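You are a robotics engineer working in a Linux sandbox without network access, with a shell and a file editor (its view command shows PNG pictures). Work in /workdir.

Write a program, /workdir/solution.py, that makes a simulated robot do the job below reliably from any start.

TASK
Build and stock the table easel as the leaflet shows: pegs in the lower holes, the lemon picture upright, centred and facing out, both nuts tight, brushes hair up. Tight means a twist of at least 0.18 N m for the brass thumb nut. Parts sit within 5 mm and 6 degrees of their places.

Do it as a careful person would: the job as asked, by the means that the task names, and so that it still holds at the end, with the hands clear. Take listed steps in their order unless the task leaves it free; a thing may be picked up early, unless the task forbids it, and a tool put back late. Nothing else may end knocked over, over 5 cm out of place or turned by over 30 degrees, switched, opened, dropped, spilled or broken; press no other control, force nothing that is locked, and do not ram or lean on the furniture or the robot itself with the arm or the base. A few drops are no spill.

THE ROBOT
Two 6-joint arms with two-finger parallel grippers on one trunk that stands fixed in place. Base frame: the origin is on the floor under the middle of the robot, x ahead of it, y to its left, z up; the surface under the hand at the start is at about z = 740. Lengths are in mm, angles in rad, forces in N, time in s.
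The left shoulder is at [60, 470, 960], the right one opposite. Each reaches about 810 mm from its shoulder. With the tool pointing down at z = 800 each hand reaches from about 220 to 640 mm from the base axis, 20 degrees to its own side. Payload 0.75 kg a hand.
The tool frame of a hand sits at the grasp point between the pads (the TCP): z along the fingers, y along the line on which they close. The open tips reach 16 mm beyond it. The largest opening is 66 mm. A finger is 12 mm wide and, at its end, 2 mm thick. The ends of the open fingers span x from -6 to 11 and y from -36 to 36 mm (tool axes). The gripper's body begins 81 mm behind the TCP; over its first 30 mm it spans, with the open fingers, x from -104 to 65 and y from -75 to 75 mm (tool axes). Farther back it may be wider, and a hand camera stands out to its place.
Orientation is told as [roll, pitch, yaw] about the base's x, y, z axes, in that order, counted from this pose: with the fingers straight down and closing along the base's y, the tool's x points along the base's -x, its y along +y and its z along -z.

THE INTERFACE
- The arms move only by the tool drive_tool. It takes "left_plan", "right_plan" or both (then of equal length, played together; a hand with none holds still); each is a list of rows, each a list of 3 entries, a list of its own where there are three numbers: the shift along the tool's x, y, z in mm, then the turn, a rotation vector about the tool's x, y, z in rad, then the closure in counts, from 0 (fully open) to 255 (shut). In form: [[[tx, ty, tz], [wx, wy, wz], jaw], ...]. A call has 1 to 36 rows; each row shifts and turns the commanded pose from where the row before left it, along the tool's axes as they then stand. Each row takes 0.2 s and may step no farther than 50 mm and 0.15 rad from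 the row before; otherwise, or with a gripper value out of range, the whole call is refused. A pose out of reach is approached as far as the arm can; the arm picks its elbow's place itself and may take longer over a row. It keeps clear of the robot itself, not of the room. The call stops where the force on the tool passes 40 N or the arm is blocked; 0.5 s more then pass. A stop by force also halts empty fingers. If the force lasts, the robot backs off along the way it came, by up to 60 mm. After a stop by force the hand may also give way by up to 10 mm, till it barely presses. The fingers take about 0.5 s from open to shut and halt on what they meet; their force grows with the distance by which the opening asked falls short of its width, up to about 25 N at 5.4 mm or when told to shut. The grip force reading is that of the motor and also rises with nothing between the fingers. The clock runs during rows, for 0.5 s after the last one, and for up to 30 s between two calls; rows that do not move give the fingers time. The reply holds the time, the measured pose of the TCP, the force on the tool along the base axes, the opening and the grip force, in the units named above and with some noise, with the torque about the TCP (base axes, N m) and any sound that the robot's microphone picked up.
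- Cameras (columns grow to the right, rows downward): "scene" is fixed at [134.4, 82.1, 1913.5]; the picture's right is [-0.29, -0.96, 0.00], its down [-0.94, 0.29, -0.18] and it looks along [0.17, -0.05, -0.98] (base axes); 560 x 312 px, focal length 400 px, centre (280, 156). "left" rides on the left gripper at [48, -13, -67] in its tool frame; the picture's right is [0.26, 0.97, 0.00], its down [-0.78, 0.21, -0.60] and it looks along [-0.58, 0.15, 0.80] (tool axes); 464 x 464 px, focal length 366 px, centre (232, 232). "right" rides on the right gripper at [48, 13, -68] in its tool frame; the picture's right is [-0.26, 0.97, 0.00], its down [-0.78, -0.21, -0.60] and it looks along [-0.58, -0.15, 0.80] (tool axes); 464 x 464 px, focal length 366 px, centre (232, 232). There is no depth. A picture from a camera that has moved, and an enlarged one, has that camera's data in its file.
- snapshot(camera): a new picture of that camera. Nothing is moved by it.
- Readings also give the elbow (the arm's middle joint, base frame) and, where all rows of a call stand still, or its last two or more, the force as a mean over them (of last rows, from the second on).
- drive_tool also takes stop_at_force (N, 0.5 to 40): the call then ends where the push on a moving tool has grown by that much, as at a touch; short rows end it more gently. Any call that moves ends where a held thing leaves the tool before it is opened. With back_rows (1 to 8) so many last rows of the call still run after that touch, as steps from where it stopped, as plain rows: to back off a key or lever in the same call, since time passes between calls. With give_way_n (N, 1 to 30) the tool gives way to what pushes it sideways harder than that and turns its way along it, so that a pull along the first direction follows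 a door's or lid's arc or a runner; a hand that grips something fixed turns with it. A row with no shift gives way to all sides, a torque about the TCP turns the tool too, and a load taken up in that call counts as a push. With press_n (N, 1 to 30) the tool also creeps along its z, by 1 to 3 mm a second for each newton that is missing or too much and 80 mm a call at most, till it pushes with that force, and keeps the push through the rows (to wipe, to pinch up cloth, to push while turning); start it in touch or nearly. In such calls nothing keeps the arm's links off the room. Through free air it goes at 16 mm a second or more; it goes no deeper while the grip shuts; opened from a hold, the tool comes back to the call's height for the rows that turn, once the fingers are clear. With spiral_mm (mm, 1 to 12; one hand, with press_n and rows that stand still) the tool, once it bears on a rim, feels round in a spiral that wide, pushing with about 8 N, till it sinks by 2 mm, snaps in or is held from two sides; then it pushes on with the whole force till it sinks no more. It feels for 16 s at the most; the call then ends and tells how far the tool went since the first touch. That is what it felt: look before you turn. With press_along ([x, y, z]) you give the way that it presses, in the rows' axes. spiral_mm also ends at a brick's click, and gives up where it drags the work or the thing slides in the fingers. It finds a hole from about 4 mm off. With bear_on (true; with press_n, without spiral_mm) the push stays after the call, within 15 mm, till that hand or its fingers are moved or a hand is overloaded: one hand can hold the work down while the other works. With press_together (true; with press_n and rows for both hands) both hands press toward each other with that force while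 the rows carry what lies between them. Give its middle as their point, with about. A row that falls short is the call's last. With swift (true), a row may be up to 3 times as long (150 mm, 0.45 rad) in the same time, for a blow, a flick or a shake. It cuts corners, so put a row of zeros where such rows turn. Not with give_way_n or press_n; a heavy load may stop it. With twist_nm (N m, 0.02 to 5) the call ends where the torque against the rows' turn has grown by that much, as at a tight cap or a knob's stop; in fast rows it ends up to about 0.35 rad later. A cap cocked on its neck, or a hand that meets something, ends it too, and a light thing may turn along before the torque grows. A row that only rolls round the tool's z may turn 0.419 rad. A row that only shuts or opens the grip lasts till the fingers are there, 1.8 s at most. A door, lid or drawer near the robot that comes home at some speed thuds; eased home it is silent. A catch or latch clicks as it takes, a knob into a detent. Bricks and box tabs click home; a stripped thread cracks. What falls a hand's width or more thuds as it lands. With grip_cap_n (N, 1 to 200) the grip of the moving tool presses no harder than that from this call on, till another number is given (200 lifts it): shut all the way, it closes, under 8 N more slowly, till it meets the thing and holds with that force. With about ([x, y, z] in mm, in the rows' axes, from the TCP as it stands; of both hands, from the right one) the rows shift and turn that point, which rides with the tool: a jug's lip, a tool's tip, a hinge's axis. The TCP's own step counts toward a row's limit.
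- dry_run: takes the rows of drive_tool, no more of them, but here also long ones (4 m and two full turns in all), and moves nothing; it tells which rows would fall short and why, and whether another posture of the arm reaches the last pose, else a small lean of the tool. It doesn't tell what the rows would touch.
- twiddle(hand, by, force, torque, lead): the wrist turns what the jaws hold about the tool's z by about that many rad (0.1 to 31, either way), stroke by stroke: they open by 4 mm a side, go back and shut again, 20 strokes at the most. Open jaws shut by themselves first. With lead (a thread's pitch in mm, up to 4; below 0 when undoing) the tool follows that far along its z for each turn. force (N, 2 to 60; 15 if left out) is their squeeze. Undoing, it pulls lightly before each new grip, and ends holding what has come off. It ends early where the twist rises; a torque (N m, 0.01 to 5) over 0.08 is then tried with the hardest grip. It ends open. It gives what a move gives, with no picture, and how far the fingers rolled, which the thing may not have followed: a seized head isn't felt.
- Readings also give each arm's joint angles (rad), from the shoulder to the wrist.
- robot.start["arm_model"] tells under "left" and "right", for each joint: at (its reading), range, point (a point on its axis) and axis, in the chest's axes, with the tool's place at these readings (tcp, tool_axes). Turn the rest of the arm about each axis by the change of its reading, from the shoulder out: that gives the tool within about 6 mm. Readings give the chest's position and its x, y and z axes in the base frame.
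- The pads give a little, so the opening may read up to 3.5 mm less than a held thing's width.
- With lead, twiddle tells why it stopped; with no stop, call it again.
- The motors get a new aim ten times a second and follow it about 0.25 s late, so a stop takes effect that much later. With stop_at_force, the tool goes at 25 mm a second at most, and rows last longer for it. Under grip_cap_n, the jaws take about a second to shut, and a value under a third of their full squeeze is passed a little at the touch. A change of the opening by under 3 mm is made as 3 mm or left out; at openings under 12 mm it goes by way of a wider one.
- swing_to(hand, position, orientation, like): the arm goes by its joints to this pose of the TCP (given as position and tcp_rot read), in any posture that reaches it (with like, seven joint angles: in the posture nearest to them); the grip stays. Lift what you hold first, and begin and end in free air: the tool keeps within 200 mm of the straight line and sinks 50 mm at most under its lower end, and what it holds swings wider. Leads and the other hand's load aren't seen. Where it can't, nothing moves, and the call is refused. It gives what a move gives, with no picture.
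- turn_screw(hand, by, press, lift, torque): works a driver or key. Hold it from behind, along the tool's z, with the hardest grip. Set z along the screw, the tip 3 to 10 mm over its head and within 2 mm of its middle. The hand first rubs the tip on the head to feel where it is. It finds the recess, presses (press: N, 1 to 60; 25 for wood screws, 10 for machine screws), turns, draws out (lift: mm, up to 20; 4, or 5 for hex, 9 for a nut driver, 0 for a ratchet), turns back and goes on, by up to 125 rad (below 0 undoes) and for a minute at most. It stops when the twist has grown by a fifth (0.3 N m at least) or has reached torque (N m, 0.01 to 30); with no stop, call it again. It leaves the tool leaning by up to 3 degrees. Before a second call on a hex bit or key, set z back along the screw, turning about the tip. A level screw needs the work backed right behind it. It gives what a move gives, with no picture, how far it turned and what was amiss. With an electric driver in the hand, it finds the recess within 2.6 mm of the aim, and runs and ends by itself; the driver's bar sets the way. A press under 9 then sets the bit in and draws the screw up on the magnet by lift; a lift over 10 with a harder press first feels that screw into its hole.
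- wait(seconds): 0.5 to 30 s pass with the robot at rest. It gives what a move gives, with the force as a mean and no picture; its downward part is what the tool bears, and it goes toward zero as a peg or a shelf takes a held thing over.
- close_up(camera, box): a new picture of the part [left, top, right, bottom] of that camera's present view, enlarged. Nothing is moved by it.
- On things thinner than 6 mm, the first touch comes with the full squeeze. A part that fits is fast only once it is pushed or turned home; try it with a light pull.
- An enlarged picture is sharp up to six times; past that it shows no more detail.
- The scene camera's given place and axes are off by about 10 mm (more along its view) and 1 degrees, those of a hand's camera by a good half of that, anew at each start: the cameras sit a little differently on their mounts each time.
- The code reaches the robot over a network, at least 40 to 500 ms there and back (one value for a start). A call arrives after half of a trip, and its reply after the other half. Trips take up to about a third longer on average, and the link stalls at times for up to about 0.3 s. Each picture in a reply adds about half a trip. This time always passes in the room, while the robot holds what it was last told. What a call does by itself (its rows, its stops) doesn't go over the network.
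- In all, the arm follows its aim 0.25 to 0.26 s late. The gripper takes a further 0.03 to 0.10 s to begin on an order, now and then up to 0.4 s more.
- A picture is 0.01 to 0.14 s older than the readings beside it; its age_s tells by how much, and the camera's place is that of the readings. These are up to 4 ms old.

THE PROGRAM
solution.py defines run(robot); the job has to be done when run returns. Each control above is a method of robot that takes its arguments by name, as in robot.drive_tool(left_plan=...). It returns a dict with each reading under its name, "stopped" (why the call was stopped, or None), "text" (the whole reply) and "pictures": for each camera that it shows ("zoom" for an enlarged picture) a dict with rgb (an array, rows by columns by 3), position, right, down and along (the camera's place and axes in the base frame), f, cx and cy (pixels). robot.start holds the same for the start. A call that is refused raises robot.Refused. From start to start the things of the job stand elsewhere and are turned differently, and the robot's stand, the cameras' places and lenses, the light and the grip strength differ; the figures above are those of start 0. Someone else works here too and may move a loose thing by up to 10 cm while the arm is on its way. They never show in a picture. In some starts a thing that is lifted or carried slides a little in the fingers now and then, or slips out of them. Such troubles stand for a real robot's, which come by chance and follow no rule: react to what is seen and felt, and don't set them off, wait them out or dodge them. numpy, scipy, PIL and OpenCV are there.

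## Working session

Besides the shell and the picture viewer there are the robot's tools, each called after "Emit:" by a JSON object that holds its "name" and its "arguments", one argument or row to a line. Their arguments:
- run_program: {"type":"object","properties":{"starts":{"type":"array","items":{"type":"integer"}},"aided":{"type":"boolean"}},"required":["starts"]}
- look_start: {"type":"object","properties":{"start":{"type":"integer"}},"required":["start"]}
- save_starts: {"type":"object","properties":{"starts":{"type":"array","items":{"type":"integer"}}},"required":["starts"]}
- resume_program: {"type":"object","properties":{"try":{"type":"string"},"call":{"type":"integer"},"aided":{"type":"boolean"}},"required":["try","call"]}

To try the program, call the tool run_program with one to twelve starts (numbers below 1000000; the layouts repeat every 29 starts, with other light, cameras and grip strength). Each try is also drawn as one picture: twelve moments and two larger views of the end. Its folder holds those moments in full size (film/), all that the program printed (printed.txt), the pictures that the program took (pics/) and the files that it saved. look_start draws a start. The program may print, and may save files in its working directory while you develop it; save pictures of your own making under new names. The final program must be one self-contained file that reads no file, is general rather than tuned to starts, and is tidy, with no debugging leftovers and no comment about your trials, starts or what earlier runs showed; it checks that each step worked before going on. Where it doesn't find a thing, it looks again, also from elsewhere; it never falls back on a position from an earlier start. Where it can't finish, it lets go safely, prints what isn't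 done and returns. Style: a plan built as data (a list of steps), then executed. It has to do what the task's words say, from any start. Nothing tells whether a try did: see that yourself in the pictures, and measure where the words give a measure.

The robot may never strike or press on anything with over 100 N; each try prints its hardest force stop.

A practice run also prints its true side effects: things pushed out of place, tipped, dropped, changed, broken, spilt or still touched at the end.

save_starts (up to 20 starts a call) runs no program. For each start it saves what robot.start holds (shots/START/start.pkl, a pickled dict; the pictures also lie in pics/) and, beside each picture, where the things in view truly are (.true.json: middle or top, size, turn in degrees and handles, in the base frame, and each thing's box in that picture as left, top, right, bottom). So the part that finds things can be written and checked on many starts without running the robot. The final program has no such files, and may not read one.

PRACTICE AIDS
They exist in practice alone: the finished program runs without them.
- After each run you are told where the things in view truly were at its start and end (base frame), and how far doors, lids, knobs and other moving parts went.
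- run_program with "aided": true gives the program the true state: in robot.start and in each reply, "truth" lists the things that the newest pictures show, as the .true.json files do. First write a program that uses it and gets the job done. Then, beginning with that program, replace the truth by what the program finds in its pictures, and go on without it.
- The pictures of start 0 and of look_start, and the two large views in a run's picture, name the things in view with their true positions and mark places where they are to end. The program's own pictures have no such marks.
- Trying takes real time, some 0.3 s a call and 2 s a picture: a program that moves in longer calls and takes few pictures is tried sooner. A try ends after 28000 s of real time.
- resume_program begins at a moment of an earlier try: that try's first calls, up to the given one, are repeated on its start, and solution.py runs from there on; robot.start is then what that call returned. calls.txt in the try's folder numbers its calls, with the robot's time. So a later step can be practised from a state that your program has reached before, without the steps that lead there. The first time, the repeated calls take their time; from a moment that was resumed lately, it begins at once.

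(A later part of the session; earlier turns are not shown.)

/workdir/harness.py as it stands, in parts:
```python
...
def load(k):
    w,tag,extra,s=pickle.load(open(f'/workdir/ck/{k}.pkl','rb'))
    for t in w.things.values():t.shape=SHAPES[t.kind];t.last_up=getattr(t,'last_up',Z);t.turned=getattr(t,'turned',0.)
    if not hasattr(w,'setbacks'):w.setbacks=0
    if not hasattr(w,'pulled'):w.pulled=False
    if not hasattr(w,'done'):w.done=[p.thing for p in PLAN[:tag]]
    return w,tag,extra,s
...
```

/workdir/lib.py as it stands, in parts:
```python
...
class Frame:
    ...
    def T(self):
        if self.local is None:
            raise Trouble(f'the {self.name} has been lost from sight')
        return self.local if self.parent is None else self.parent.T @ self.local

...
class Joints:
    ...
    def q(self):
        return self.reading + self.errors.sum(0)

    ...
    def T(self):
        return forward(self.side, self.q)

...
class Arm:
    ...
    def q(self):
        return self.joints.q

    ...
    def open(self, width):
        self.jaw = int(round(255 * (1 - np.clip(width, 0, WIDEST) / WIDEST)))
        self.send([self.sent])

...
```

```bash
cd /workdir; cat src/b_shapes.py
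```

```text
# ---------------------------------------------------------------- solid models

# Brightness and two hues of each colour (see tone), counted from the table's, and how much they vary.
COLOURS = {
    'table': ((0, 0, 0), (0.18, 0.05, 0.05)),
    'wood': ((0.13, 0.36, 0.29), (0.2, 0.1, 0.1)),
    'dark': ((-0.23, 0.44, 0.19), (0.13, 0.1, 0.09)),
    'white': ((0.25, 0.16, -0.08), (0.17, 0.06, 0.1)),
    'brass': ((0, 0.33, 0.7), (0.22, 0.14, 0.3)),
    'yellow': ((0.12, 0.38, 1.0), (0.2, 0.14, 0.26)),
    'green': ((-0.12, -0.22, 0.27), (0.2, 0.12, 0.1)),
    'teal': ((-0.25, -0.39, -0.46), (0.25, 0.16, 0.15)),
    'red': ((-0.13, 0.95, 0.4), (0.2, 0.25, 0.16)),
    'blue': ((-0.08, -0.05, -0.65), (0.2, 0.15, 0.22)),
    'print': ((0.15, 0.2, 0.15), (0.3, 0.15, 0.45)),
    'hair': ((-0.25, 0.65, 0.65), (0.18, 0.2, 0.25)),
    'black': ((-0.4, 0.16, -0.11), (0.2, 0.06, 0.08))}
PAINTS = {colour: k for k, colour in enumerate(COLOURS)}
TONES, TONE_SPREADS = np.array(list(COLOURS.values()), np.float32).transpose(1, 0, 2)


def box(xs, ys, zs):
    return np.array(list(itertools.product(xs, ys, zs)), float)


def lathe(profile, at=(0, 0), count=24):
    """Points of a turned shape from (height, radius) pairs."""
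    angle = np.arange(count) * 2 * np.pi / count
    ring = np.c_[np.cos(angle), np.sin(angle)]
    return np.vstack([np.c_[at + radius * 1.005 * ring, np.full(count, z)] for z, radius in profile])


class Solid:
    """The convex hull of some points, less its holes."""

    def __init__(self, points, colour='black', holes=()):
        self.points, self.colour = np.array(points, float), colour
        self.holes = [Solid(hole) for hole in holes]
        hull = ConvexHull(self.points)
        planes, self.triangles = hull.equations, hull.simplices
        first = np.unique(np.round(planes, 4) + 0.0, axis=0, return_index=True)[1]
        self.normals, self.offsets = planes[first, :3], planes[first, 3]
        edges = np.array([(*np.delete(corners, k), i, j) for i, corners in enumerate(hull.simplices)
                          for k, j in enumerate(hull.neighbors[i])
                          if i < j and planes[i, :3] @ planes[j, :3] < 0.99999])
        self.edges, self.faces = self.points[edges[:, :2]], planes[edges[:, 2:], :3]
        self.sharp = np.sum(self.faces[:, 0] * self.faces[:, 1], 1) < 0.6
        self.low, self.high = self.points.min(0), self.points.max(0)
        self.middle = (self.low + self.high) / 2
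        self.radius = norm(self.points - self.middle).max()

    def span(self, origin, rays):
        """Where rays enter and leave the hull, and the face that they enter by."""
        slope = rays @ self.normals.T
        slope[np.abs(slope) < 1e-9] = 1e-9
        reach = -(self.normals @ origin + self.offsets) / slope
        entry = np.where(slope < 0, reach, -1e9)
        return entry.max(1), np.where(slope > 0, reach, 1e9).min(1), entry.argmax(1)

    def distance(self, points):
        """A lower bound of the points' distances from the hull; below 0 inside."""
        beyond = np.maximum(self.low - points, points - self.high)
        outside = np.where(beyond.max(1) > 0, norm(np.maximum(beyond, 0)), -1e9)
        return np.maximum((points @ self.normals.T + self.offsets).max(1), outside)

    def skin(self, spacing):
        """Points spread over the hull."""
        patches = []
        for corners in self.points[self.triangles]:
            count = int(2 * norm(corners - np.roll(corners, 1, 0)).max() / spacing) + 1
            a, b = np.triu_indices(count + 1)
            patches.append(np.c_[a, b - a, count - b] @ corners / count)
        points = np.vstack([self.points] + patches)
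        return points[np.unique(np.floor(points / spacing + 0.37), axis=0, return_index=True)[1]]


class Shape:
    """Solids that move together. Its symmetry about z is 1, 2 or, for a turned shape, 0."""

    def __init__(self, solids, symmetry=1, roughness=0.12):
        self.solids, self.symmetry, self.roughness, self.colour = solids, symmetry, roughness, solids[0].colour
        self.points = np.vstack([solid.points for solid in solids])
        self.low, self.high = self.points.min(0), self.points.max(0)
        self.middle = (self.low + self.high) / 2
        self.radius = norm(self.points - self.middle).max()

    def skin(self, spacing):
        return np.vstack([solid.skin(spacing) for solid in self.solids])

    def bottom(self, T):
        return move(T, self.points)[:, 2].min()

    def settled(self, up):
        """Its direction that is up after it has been laid down with about that one up."""
        hull = Solid(self.points)
        for _ in range(3):
            depths = -(hull.normals @ self.middle + hull.offsets) / np.maximum(-hull.normals @ up, 1e-6)
            up = -hull.normals[depths.argmin()]
        return up


def symmetries(shape, count):
    count = shape.symmetry or count
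    return hinge(2, np.arange(count) * 2 * np.pi / count)


# The easel's frame leans back. Its origin is midway between the floors of the sockets, its z along the posts.
PLATE_Z, TRAY_Z, SOCKET_DEPTH = 18.0, 38.0, 32.5
EASEL = shift(10.2, 50, 51.4) @ turn(Y, np.radians(8.3)) @ shift(0, 0, -SOCKET_DEPTH)
POSTS = {'upright 1': -70.0, 'upright 2': 70.0}
WELLS = {'yellow': (-52, -100), 'green': (-52, -150), 'teal': (1, -125), 'red': (55, -100), 'blue': (55, -150)}
POST_LENGTH, STUD_TOP, PEG_HOLE, HOLDER_FLOOR = 235.3, 261.0, 55.3, 6.0


def base_shape():
    def disc(well, radius):
        return lathe([(TRAY_Z, radius), (TRAY_Z + 0.1, radius)], WELLS[well])

    radii = {'yellow': 15.65, 'green': 15.65, 'teal': 23.65, 'red': 5.45, 'blue': 5.45}
    sockets = [move(EASEL, box((-7.4, 7.4), (y - 11.4, y + 11.4), (0, SOCKET_DEPTH))) for y in POSTS.values()]
    wells = [lathe([(PLATE_Z + 1, radii[name]), (TRAY_Z, radii[name])], at) for name, at in WELLS.items()]
    rings = [Solid(disc(name, radii[name] + 5.6), name, [disc(name, radii[name] + 0.8)]) for name in WELLS if name != 'teal']
    return Shape([Solid(box((-75, 75), (-175, 175), (3.8, PLATE_Z - 0.3)), 'wood'),
                  Solid(move(EASEL, box((-18.8, 18.8), (-100, 100), (-10, SOCKET_DEPTH))), 'wood', sockets),
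                  Solid(box((-74, 74), (-174, -76.1), (PLATE_Z - 0.5, TRAY_Z)), 'wood', wells)] + rings)


def upright_shape():
    wood = np.vstack([box((-7, 7), (-11, 11), (1.4, POST_LENGTH - 1.4)), box((-5.4, 5.4), (-9.4, 9.4), (0, POST_LENGTH))])
    bores = [lathe([(-7, 4.35), (7, 4.35)], (z, 0))[:, ::-1] for z in (PEG_HOLE, PEG_HOLE + 40)]
    stud = lathe([(POST_LENGTH, 2.9), (STUD_TOP, 2.9)], count=16)
    return Shape([Solid(wood, 'wood', bores), Solid(stud, 'brass')], 2)


def slots(zs):
    return [box((-8, 8), (y - 12, y + 12), zs) for y in (-70, 70)]


def turned(*pieces, roughness=0.12):
    return Shape([Solid(lathe(profile), colour, [lathe(bore) for bore in bores])
                  for colour, profile, *bores in pieces], 0, roughness)


def pot_shape(colour):
    return turned((colour, [(0, 14), (0.8, 14.9), (29.7, 15)]), (colour, [(29.7, 15.9), (38.8, 15.9), (40, 14.9)]))


def brush_shape(colour):
    """Its bright ferrule mirrors the table."""
    return turned((colour, [(0, 3), (25, 4), (60, 5.2), (88, 5.9), (95.5, 5.8)]), ('table', [(95.5, 5.8), (132, 4.3)]),
                  ('hair', [(132, 4.2), (137, 4.7), (144, 3.2), (150.5, 0.5)]))


SHAPES = {
    'base': base_shape(),
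    'leaflet': Shape([Solid(np.vstack([box((-73, -71), (-210, 210), (0,)), box((71, 73), (-210, 210), (266,))]), 'white')]),
    'canvas': Shape([Solid(box((-8, 8), (-90, 90), (0, 130)), 'white')]),
    'holder': Shape([Solid(box((-29.5, 29.5), (-59.5, 59.5), (0, HOLDER_FLOOR)), 'white')]
                    + [Solid(box(xs, (-60, 60), (0, 24)), 'white') for xs in ((-30, -8.7), (8.7, 30))], 2),
    'rack': Shape([Solid(box((-30, 30), (-85, 85), (0, 24)), 'white',
                         [lathe([(4, 4.5), (24, 4.5)], (0, y)) for y in (-60, -20, 20, 60)])], 2),
    'ledge': Shape([Solid(box((-36, 16), (-105, 105), (0, 13.8)), 'wood', slots((0, 13.8))),
                    Solid(box((-36, -29), (-105, 105), (13.8, 20.5)), 'wood')]),
    'upright': upright_shape(),
    'rail': Shape([Solid(box((-12, 12), (-92, 92), (0, 13.8)), 'wood',
                         [lathe([(0, 4), (13.8, 4)], (0, y)) for y in (-70, 70)])], 2),
    'clamp': Shape([Solid(box((-32.8, 16), (-95, 95), (8, 19.6)), 'dark', slots((8, 19.6)))]
                   + [Solid(box(xs, (-45, 45), (0, 8)), 'dark') for xs in ((-32.8, -26.5), (10, 16))]),
    'cup': turned(('teal', [(0, 21), (56, 25.1)], [(3, 19.2), (56, 23.1)])),
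    'yellow pot': pot_shape('yellow'),
    'green pot': pot_shape('green'),
    'red brush': brush_shape('red'),
    'blue brush': brush_shape('blue'),
    'nut': turned(('brass', [(5, 13), (14.6, 13), (16, 12.3)], [(5, 3.3), (16, 3.3)]),
                  ('brass', [(0, 8.8), (5, 8.8)], [(0, 3.3), (5, 3.3)]), roughness=0.2),
    'peg': turned(('dark', [(18, 7), (45, 7), (46, 6.2)]), ('dark', [(0, 2.6), (1.3, 3.9), (18, 3.9)])),
}
CANVAS_IN_HOLDER = Shape(SHAPES['canvas'].solids
                         + [Solid(solid.points - HOLDER_FLOOR * Z, 'white') for solid in SHAPES['holder'].solids], 2)

PAD = np.array([3.7, 0.0, 8.0])
WIDEST = 66.0
FINGER_TIP = np.array([(x, y, 16) for x in (-1.5, 9) for y in (0, 1.5)]
                      + [(x, y, -10) for x in (-12, 16.5) for y in (2.5, 13)], float)
FINGER_ROOT = np.vstack([FINGER_TIP[4:], box((-24, 27), (5.5, 26), (-42,)), box((-31, 33), (7, 28), (-56,)),
                         box((-22, 25), (8, 28), (-78,))])
MOUNT = np.array([(x, y, z) for y in (-23, 23)
                  for x, z in ((-108, -97), (-118, -120), (-75, -143), (-40, -139), (-40, -113), (-62, -111))], float)


def hand_pieces(side):
    """The hulls of a gripper without its fingers, in the tool frame."""
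    return [box((-23, 24), (-77, 77), (-105, -76)), box((20, 62), (-30 * side, 0), (-98, -74)),
            box((-42, 14), (-23, 23), (-140, -88)), MOUNT, box((-32, 32), (-32, 32), (-225, -140))]


def swollen(points, by):
    return (points[:, None] + by * np.vstack([np.eye(3), -np.eye(3)])).reshape(-1, 3)


FINGERS = {sign: Shape([Solid(swollen(piece, 1.2) * (1, sign, 1)) for piece in (FINGER_TIP, FINGER_ROOT)])
           for sign in (1, -1)}
HANDS = {side: Shape([Solid(piece) for piece in hand_pieces(side)]) for side in SIDES.values()}
UPPER_LINK = Shape([Solid(box((-35, 35), (-50, 50), (-50, 335))), Solid(box((0, 95), (-50, 50), (265, 335))),
                    Solid(box((-70, 70), (-70, 70), (-70, 50)))])
LOWER_LINK = Shape([Solid(box((-32, 32), (-42, 42), (-30, FOREARM)))])
```

```bash
cd /workdir; cat > cs.py <<'E'
import sys,glob,cv2,numpy as np,os,re
def pics(start,t0,t1,cam=''):
    d=f'runs/044_start{start}';T={int(l.split()[0]):float(l.split()[1]) for l in open(d+'/calls.txt') if l[0].isdigit()}
    out=[]
    for f in sorted(glob.glob(d+'/pics/*.png'),key=lambda f:int(os.path.basename(f).split('_')[0])):
        n=int(os.path.basename(f).split('_')[0]);t=T.get(n-1,T.get(n,0))
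        if t0<=t<=t1 and cam in f:out.append((f,n,t))
    return out
if __name__=='__main__':
    a=sys.argv;ps=pics(a[1],float(a[2]),float(a[3]),a[6] if len(a)>6 else '');N=int(a[4]);cols=5 if N>12 else 4;size=1600//cols
    if len(ps)>N:ps=[ps[int(i)] for i in np.linspace(0,len(ps)-1,N)]
    ims=[]
    for f,n,t in ps:
        im=cv2.resize((255*(cv2.imread(f)/255)**.75).astype(np.uint8),(size,size),interpolation=cv2.INTER_AREA)
        cv2.putText(im,f'{os.path.basename(f)[:-4]} {t:.0f}s',(4,16),0,.5,(0,255,255));ims.append(im)
    ims+=[ims[0]*0]*(-len(ims)%cols)
    cv2.imwrite(f'v/{a[5]}.jpg',np.vstack([np.hstack(ims[i:i+cols]) for i in range(0,len(ims),cols)]))
E
python3 cs.py 100 0 420 15 a left; python3 cs.py 111 3075 3135 15 b; python3 cs.py 114 440 510 20 c; python3 cs.py 94 880 980 20 d
```

```text
(no output)
```

View /workdir/v/a.jpg

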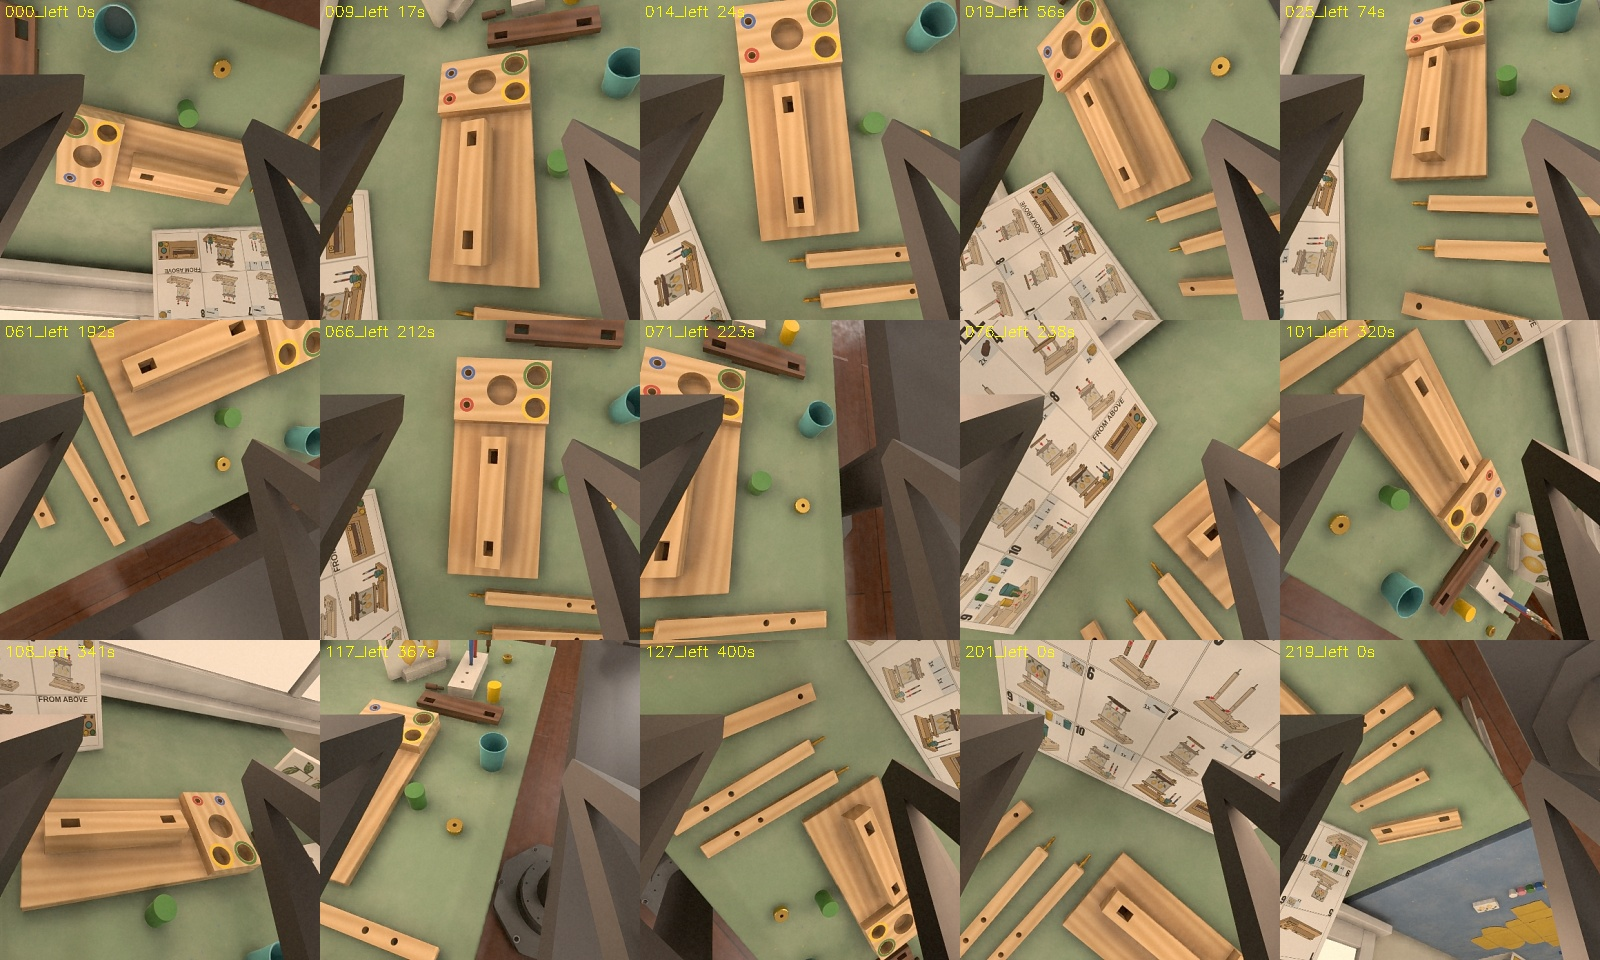

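View /workdir/v/b.jpg

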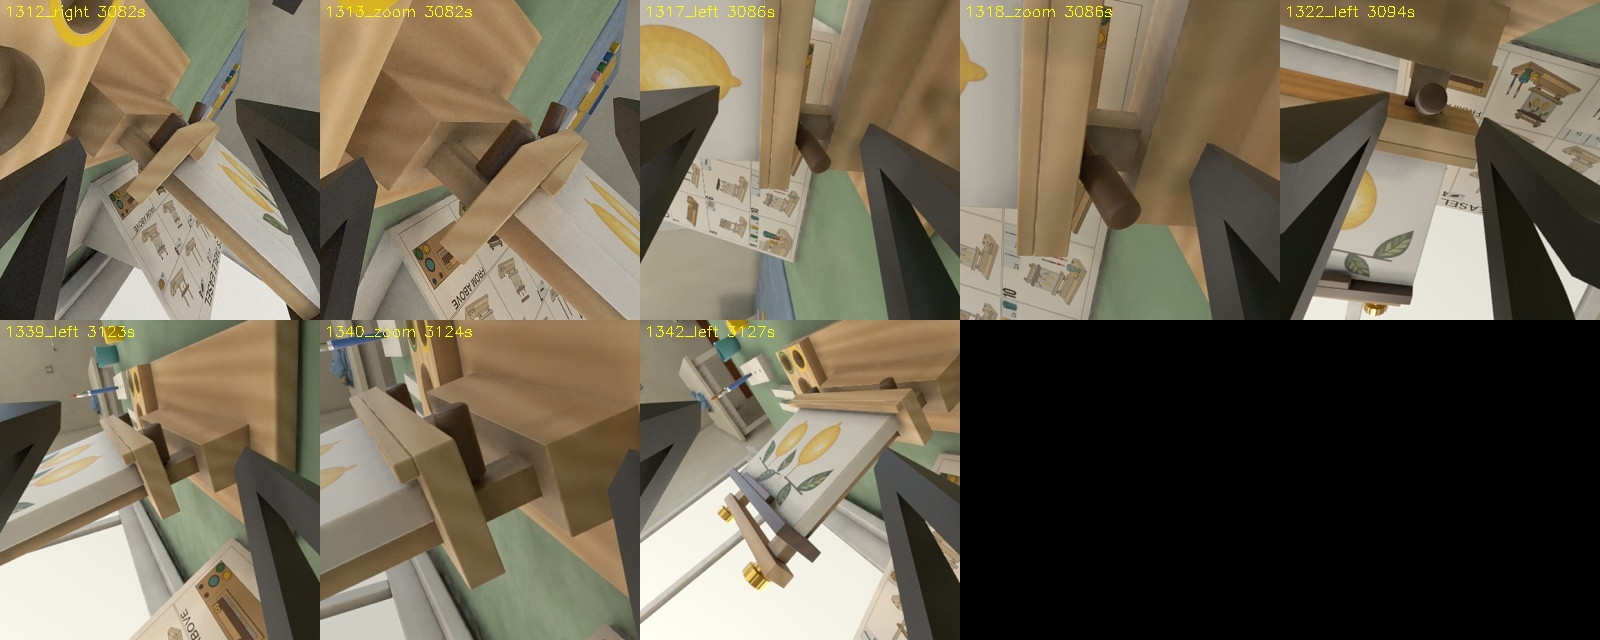

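View /workdir/v/c.jpg

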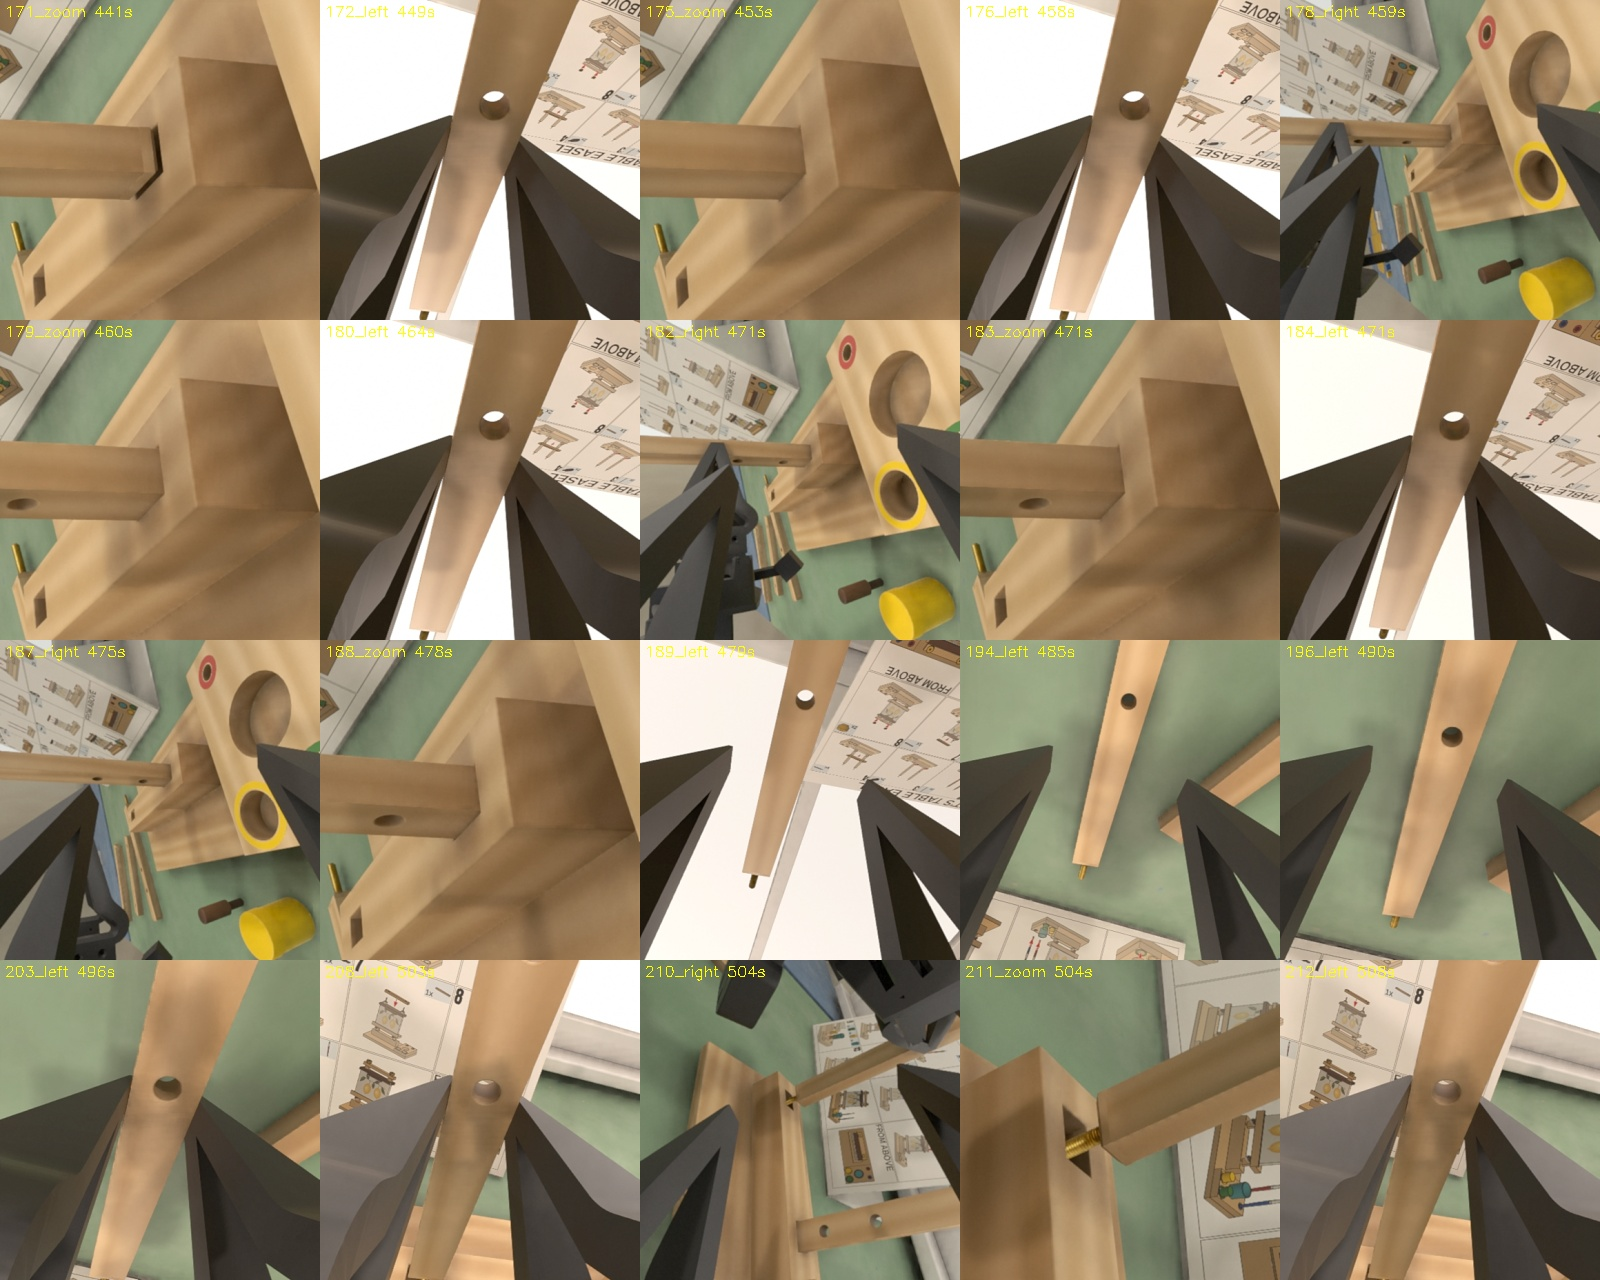

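View /workdir/v/d.jpg

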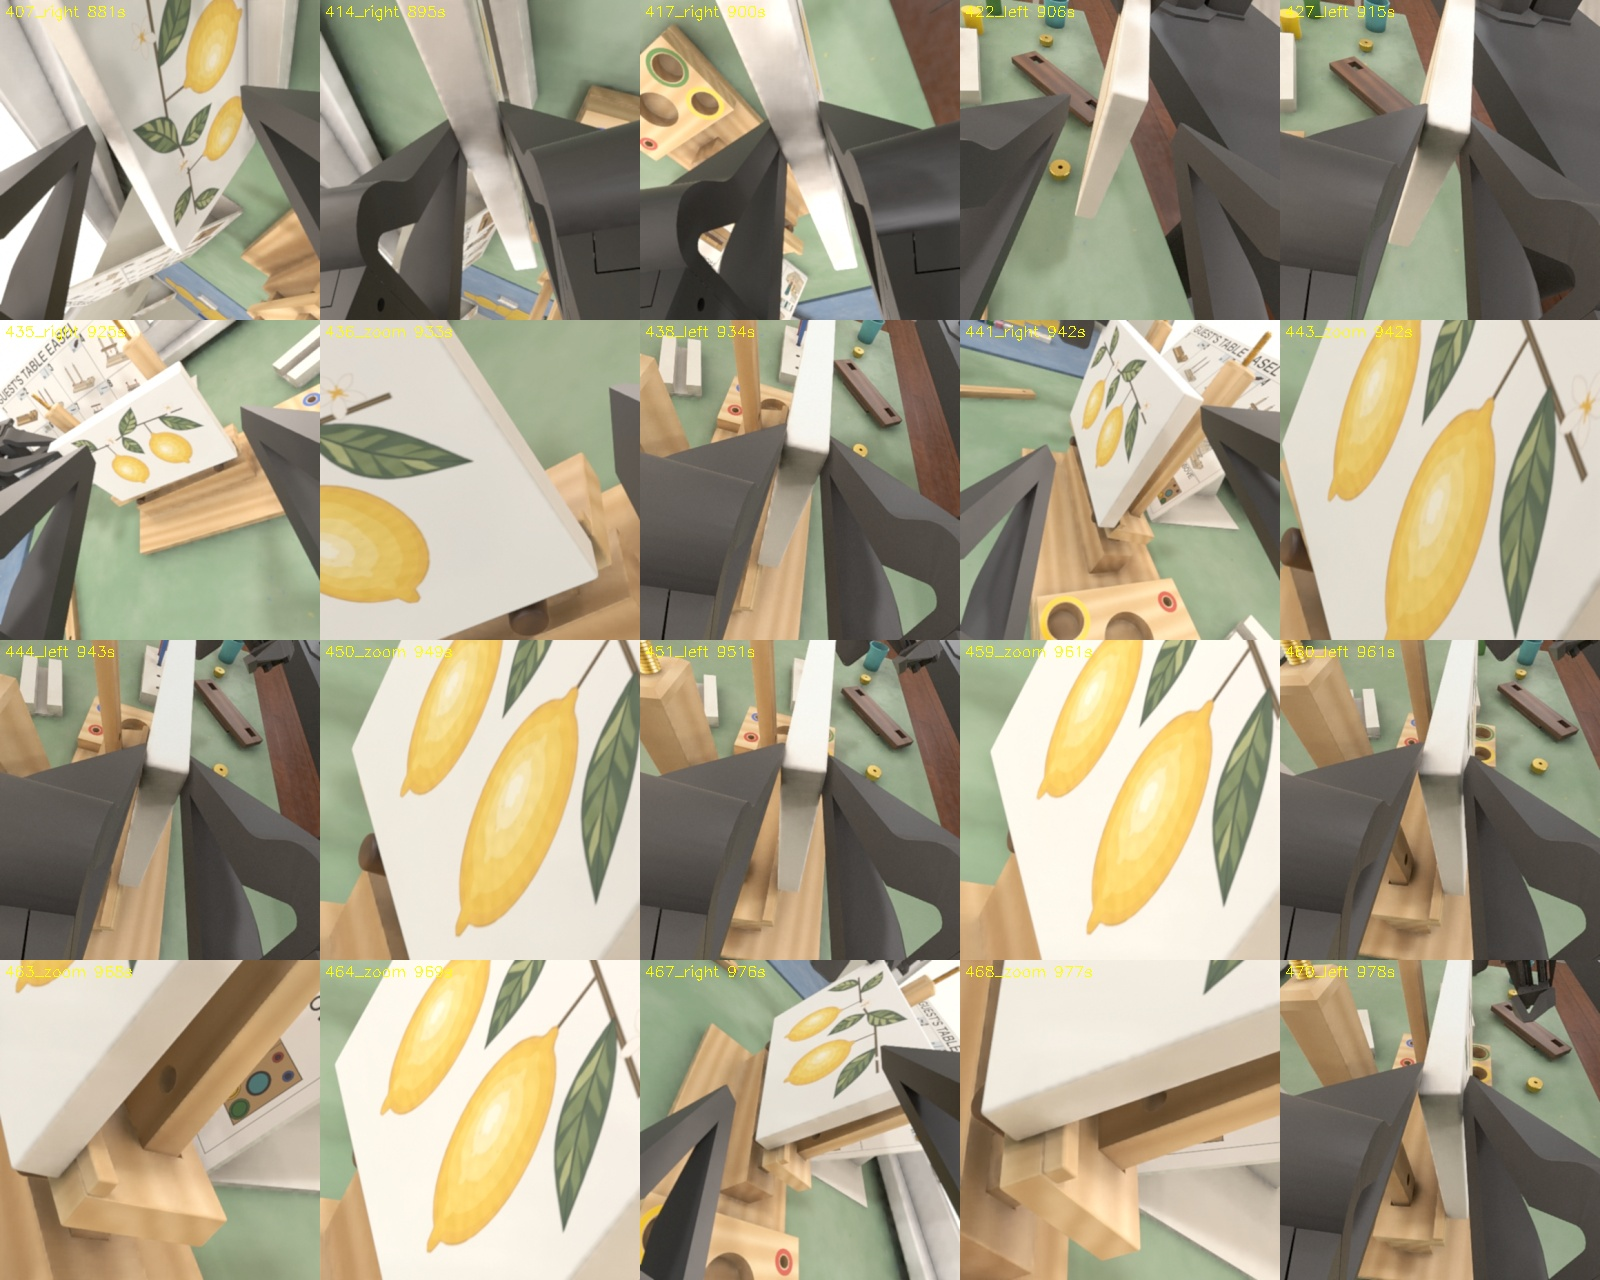

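```bash
cd /workdir; python3 - <<'E'
s=open('cs.py').read()
a=s.index('def pics');b=s.index("if __name__")
s=s[:a]+'''def pics(start,t0,t1,cam=''):
    d=f'runs/044_start{start}';T=[float(l.split()[1]) for l in open(d+'/calls.txt') if l[0].isdigit() and l.split()[3] in('snapshot','close_up')]
    fs=[f for f in sorted(glob.glob(d+'/pics/*.png'),key=lambda f:int(os.path.basename(f).split('_')[0])) if not os.path.basename(f).startswith('000_')]
    return [(f,int(os.path.basename(f).split('_')[0]),t) for f,t in zip(fs,T) if t0<=t<=t1 and cam in f]
'''+s[b:]
open('cs.py','w').write(s)
E
python3 - <<'E'
import sys;sys.path.insert(0,'/workdir')
from cs import *
import json
for f,n,t in pics(100,0,1000,'left'):
    j=json.load(open(f[:-3]+'json'));p=np.array(j['position']);a=np.array(j['along']);q=p+a*(740-p[2])/a[2]
    print(n,t,q[:2].round(),end=' | ')
E
python3 cs.py 111 3060 3130 20 b;  python3 cs.py 103 100 620 30 a; python3 cs.py 114 0 300 30 c
```

```text
6 9.5 [548.  69.] | 9 13.8 [533.  92.] | 11 17.6 [541. 123.] | 14 20.8 [519. 147.] | 16 24.1 [534. 174.] | 19 35.5 [555. 184.] | 22 46.3 [535. 216.] | 25 56.0 [527. 236.] | 56 135.7 [428. 529.] | 59 143.3 [605. 516.] | 61 149.1 [352. 252.] | 64 154.7 [491. 134.] | 66 160.7 [545. 106.] | 69 165.5 [525. 274.] | 71 170.6 [332.  83.] | 74 176.2 [762.  99.] | 76 182.3 [696. 261.] | 84 201.8 [308. 311.] | 101 242.4 [488.  59.] | 103 248.2 [430.   6.] | 105 253.3 [489. 144.] | 108 260.8 [590.  67.] | 110 267.0 [585. 163.] | 117 287.7 [318.  73.] | 120 293.5 [315. 237.] | 127 313.2 [455. 302.] | 134 334.5 [669. 376.] | 136 340.7 [320. 408.] | 154 387.6 [543. 123.] | 157 393.7 [602. 175.] | 159 400.4 [443. 169.] | 161 406.7 [446.  55.] | 163 413.7 [519. -21.] | 166 417.9 [653.  89.] | 168 424.3 [297.  75.] | 170 429.4 [503. 287.]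 | 172 435.2 [388. 229.] | 175 441.0 [689. -46.] | 177 446.6 [353. -55.] | 186 471.5 [348. 293.] | 188 476.5 [675. 320.] | 197 500.2 [501. 374.] | 199 506.3 [599. 336.] | 201 511.2 [652. 332.] | 203 517.1 [279. 341.] | 217 552.1 [499. 508.] | 219 558.3 [374. 522.] | 
```

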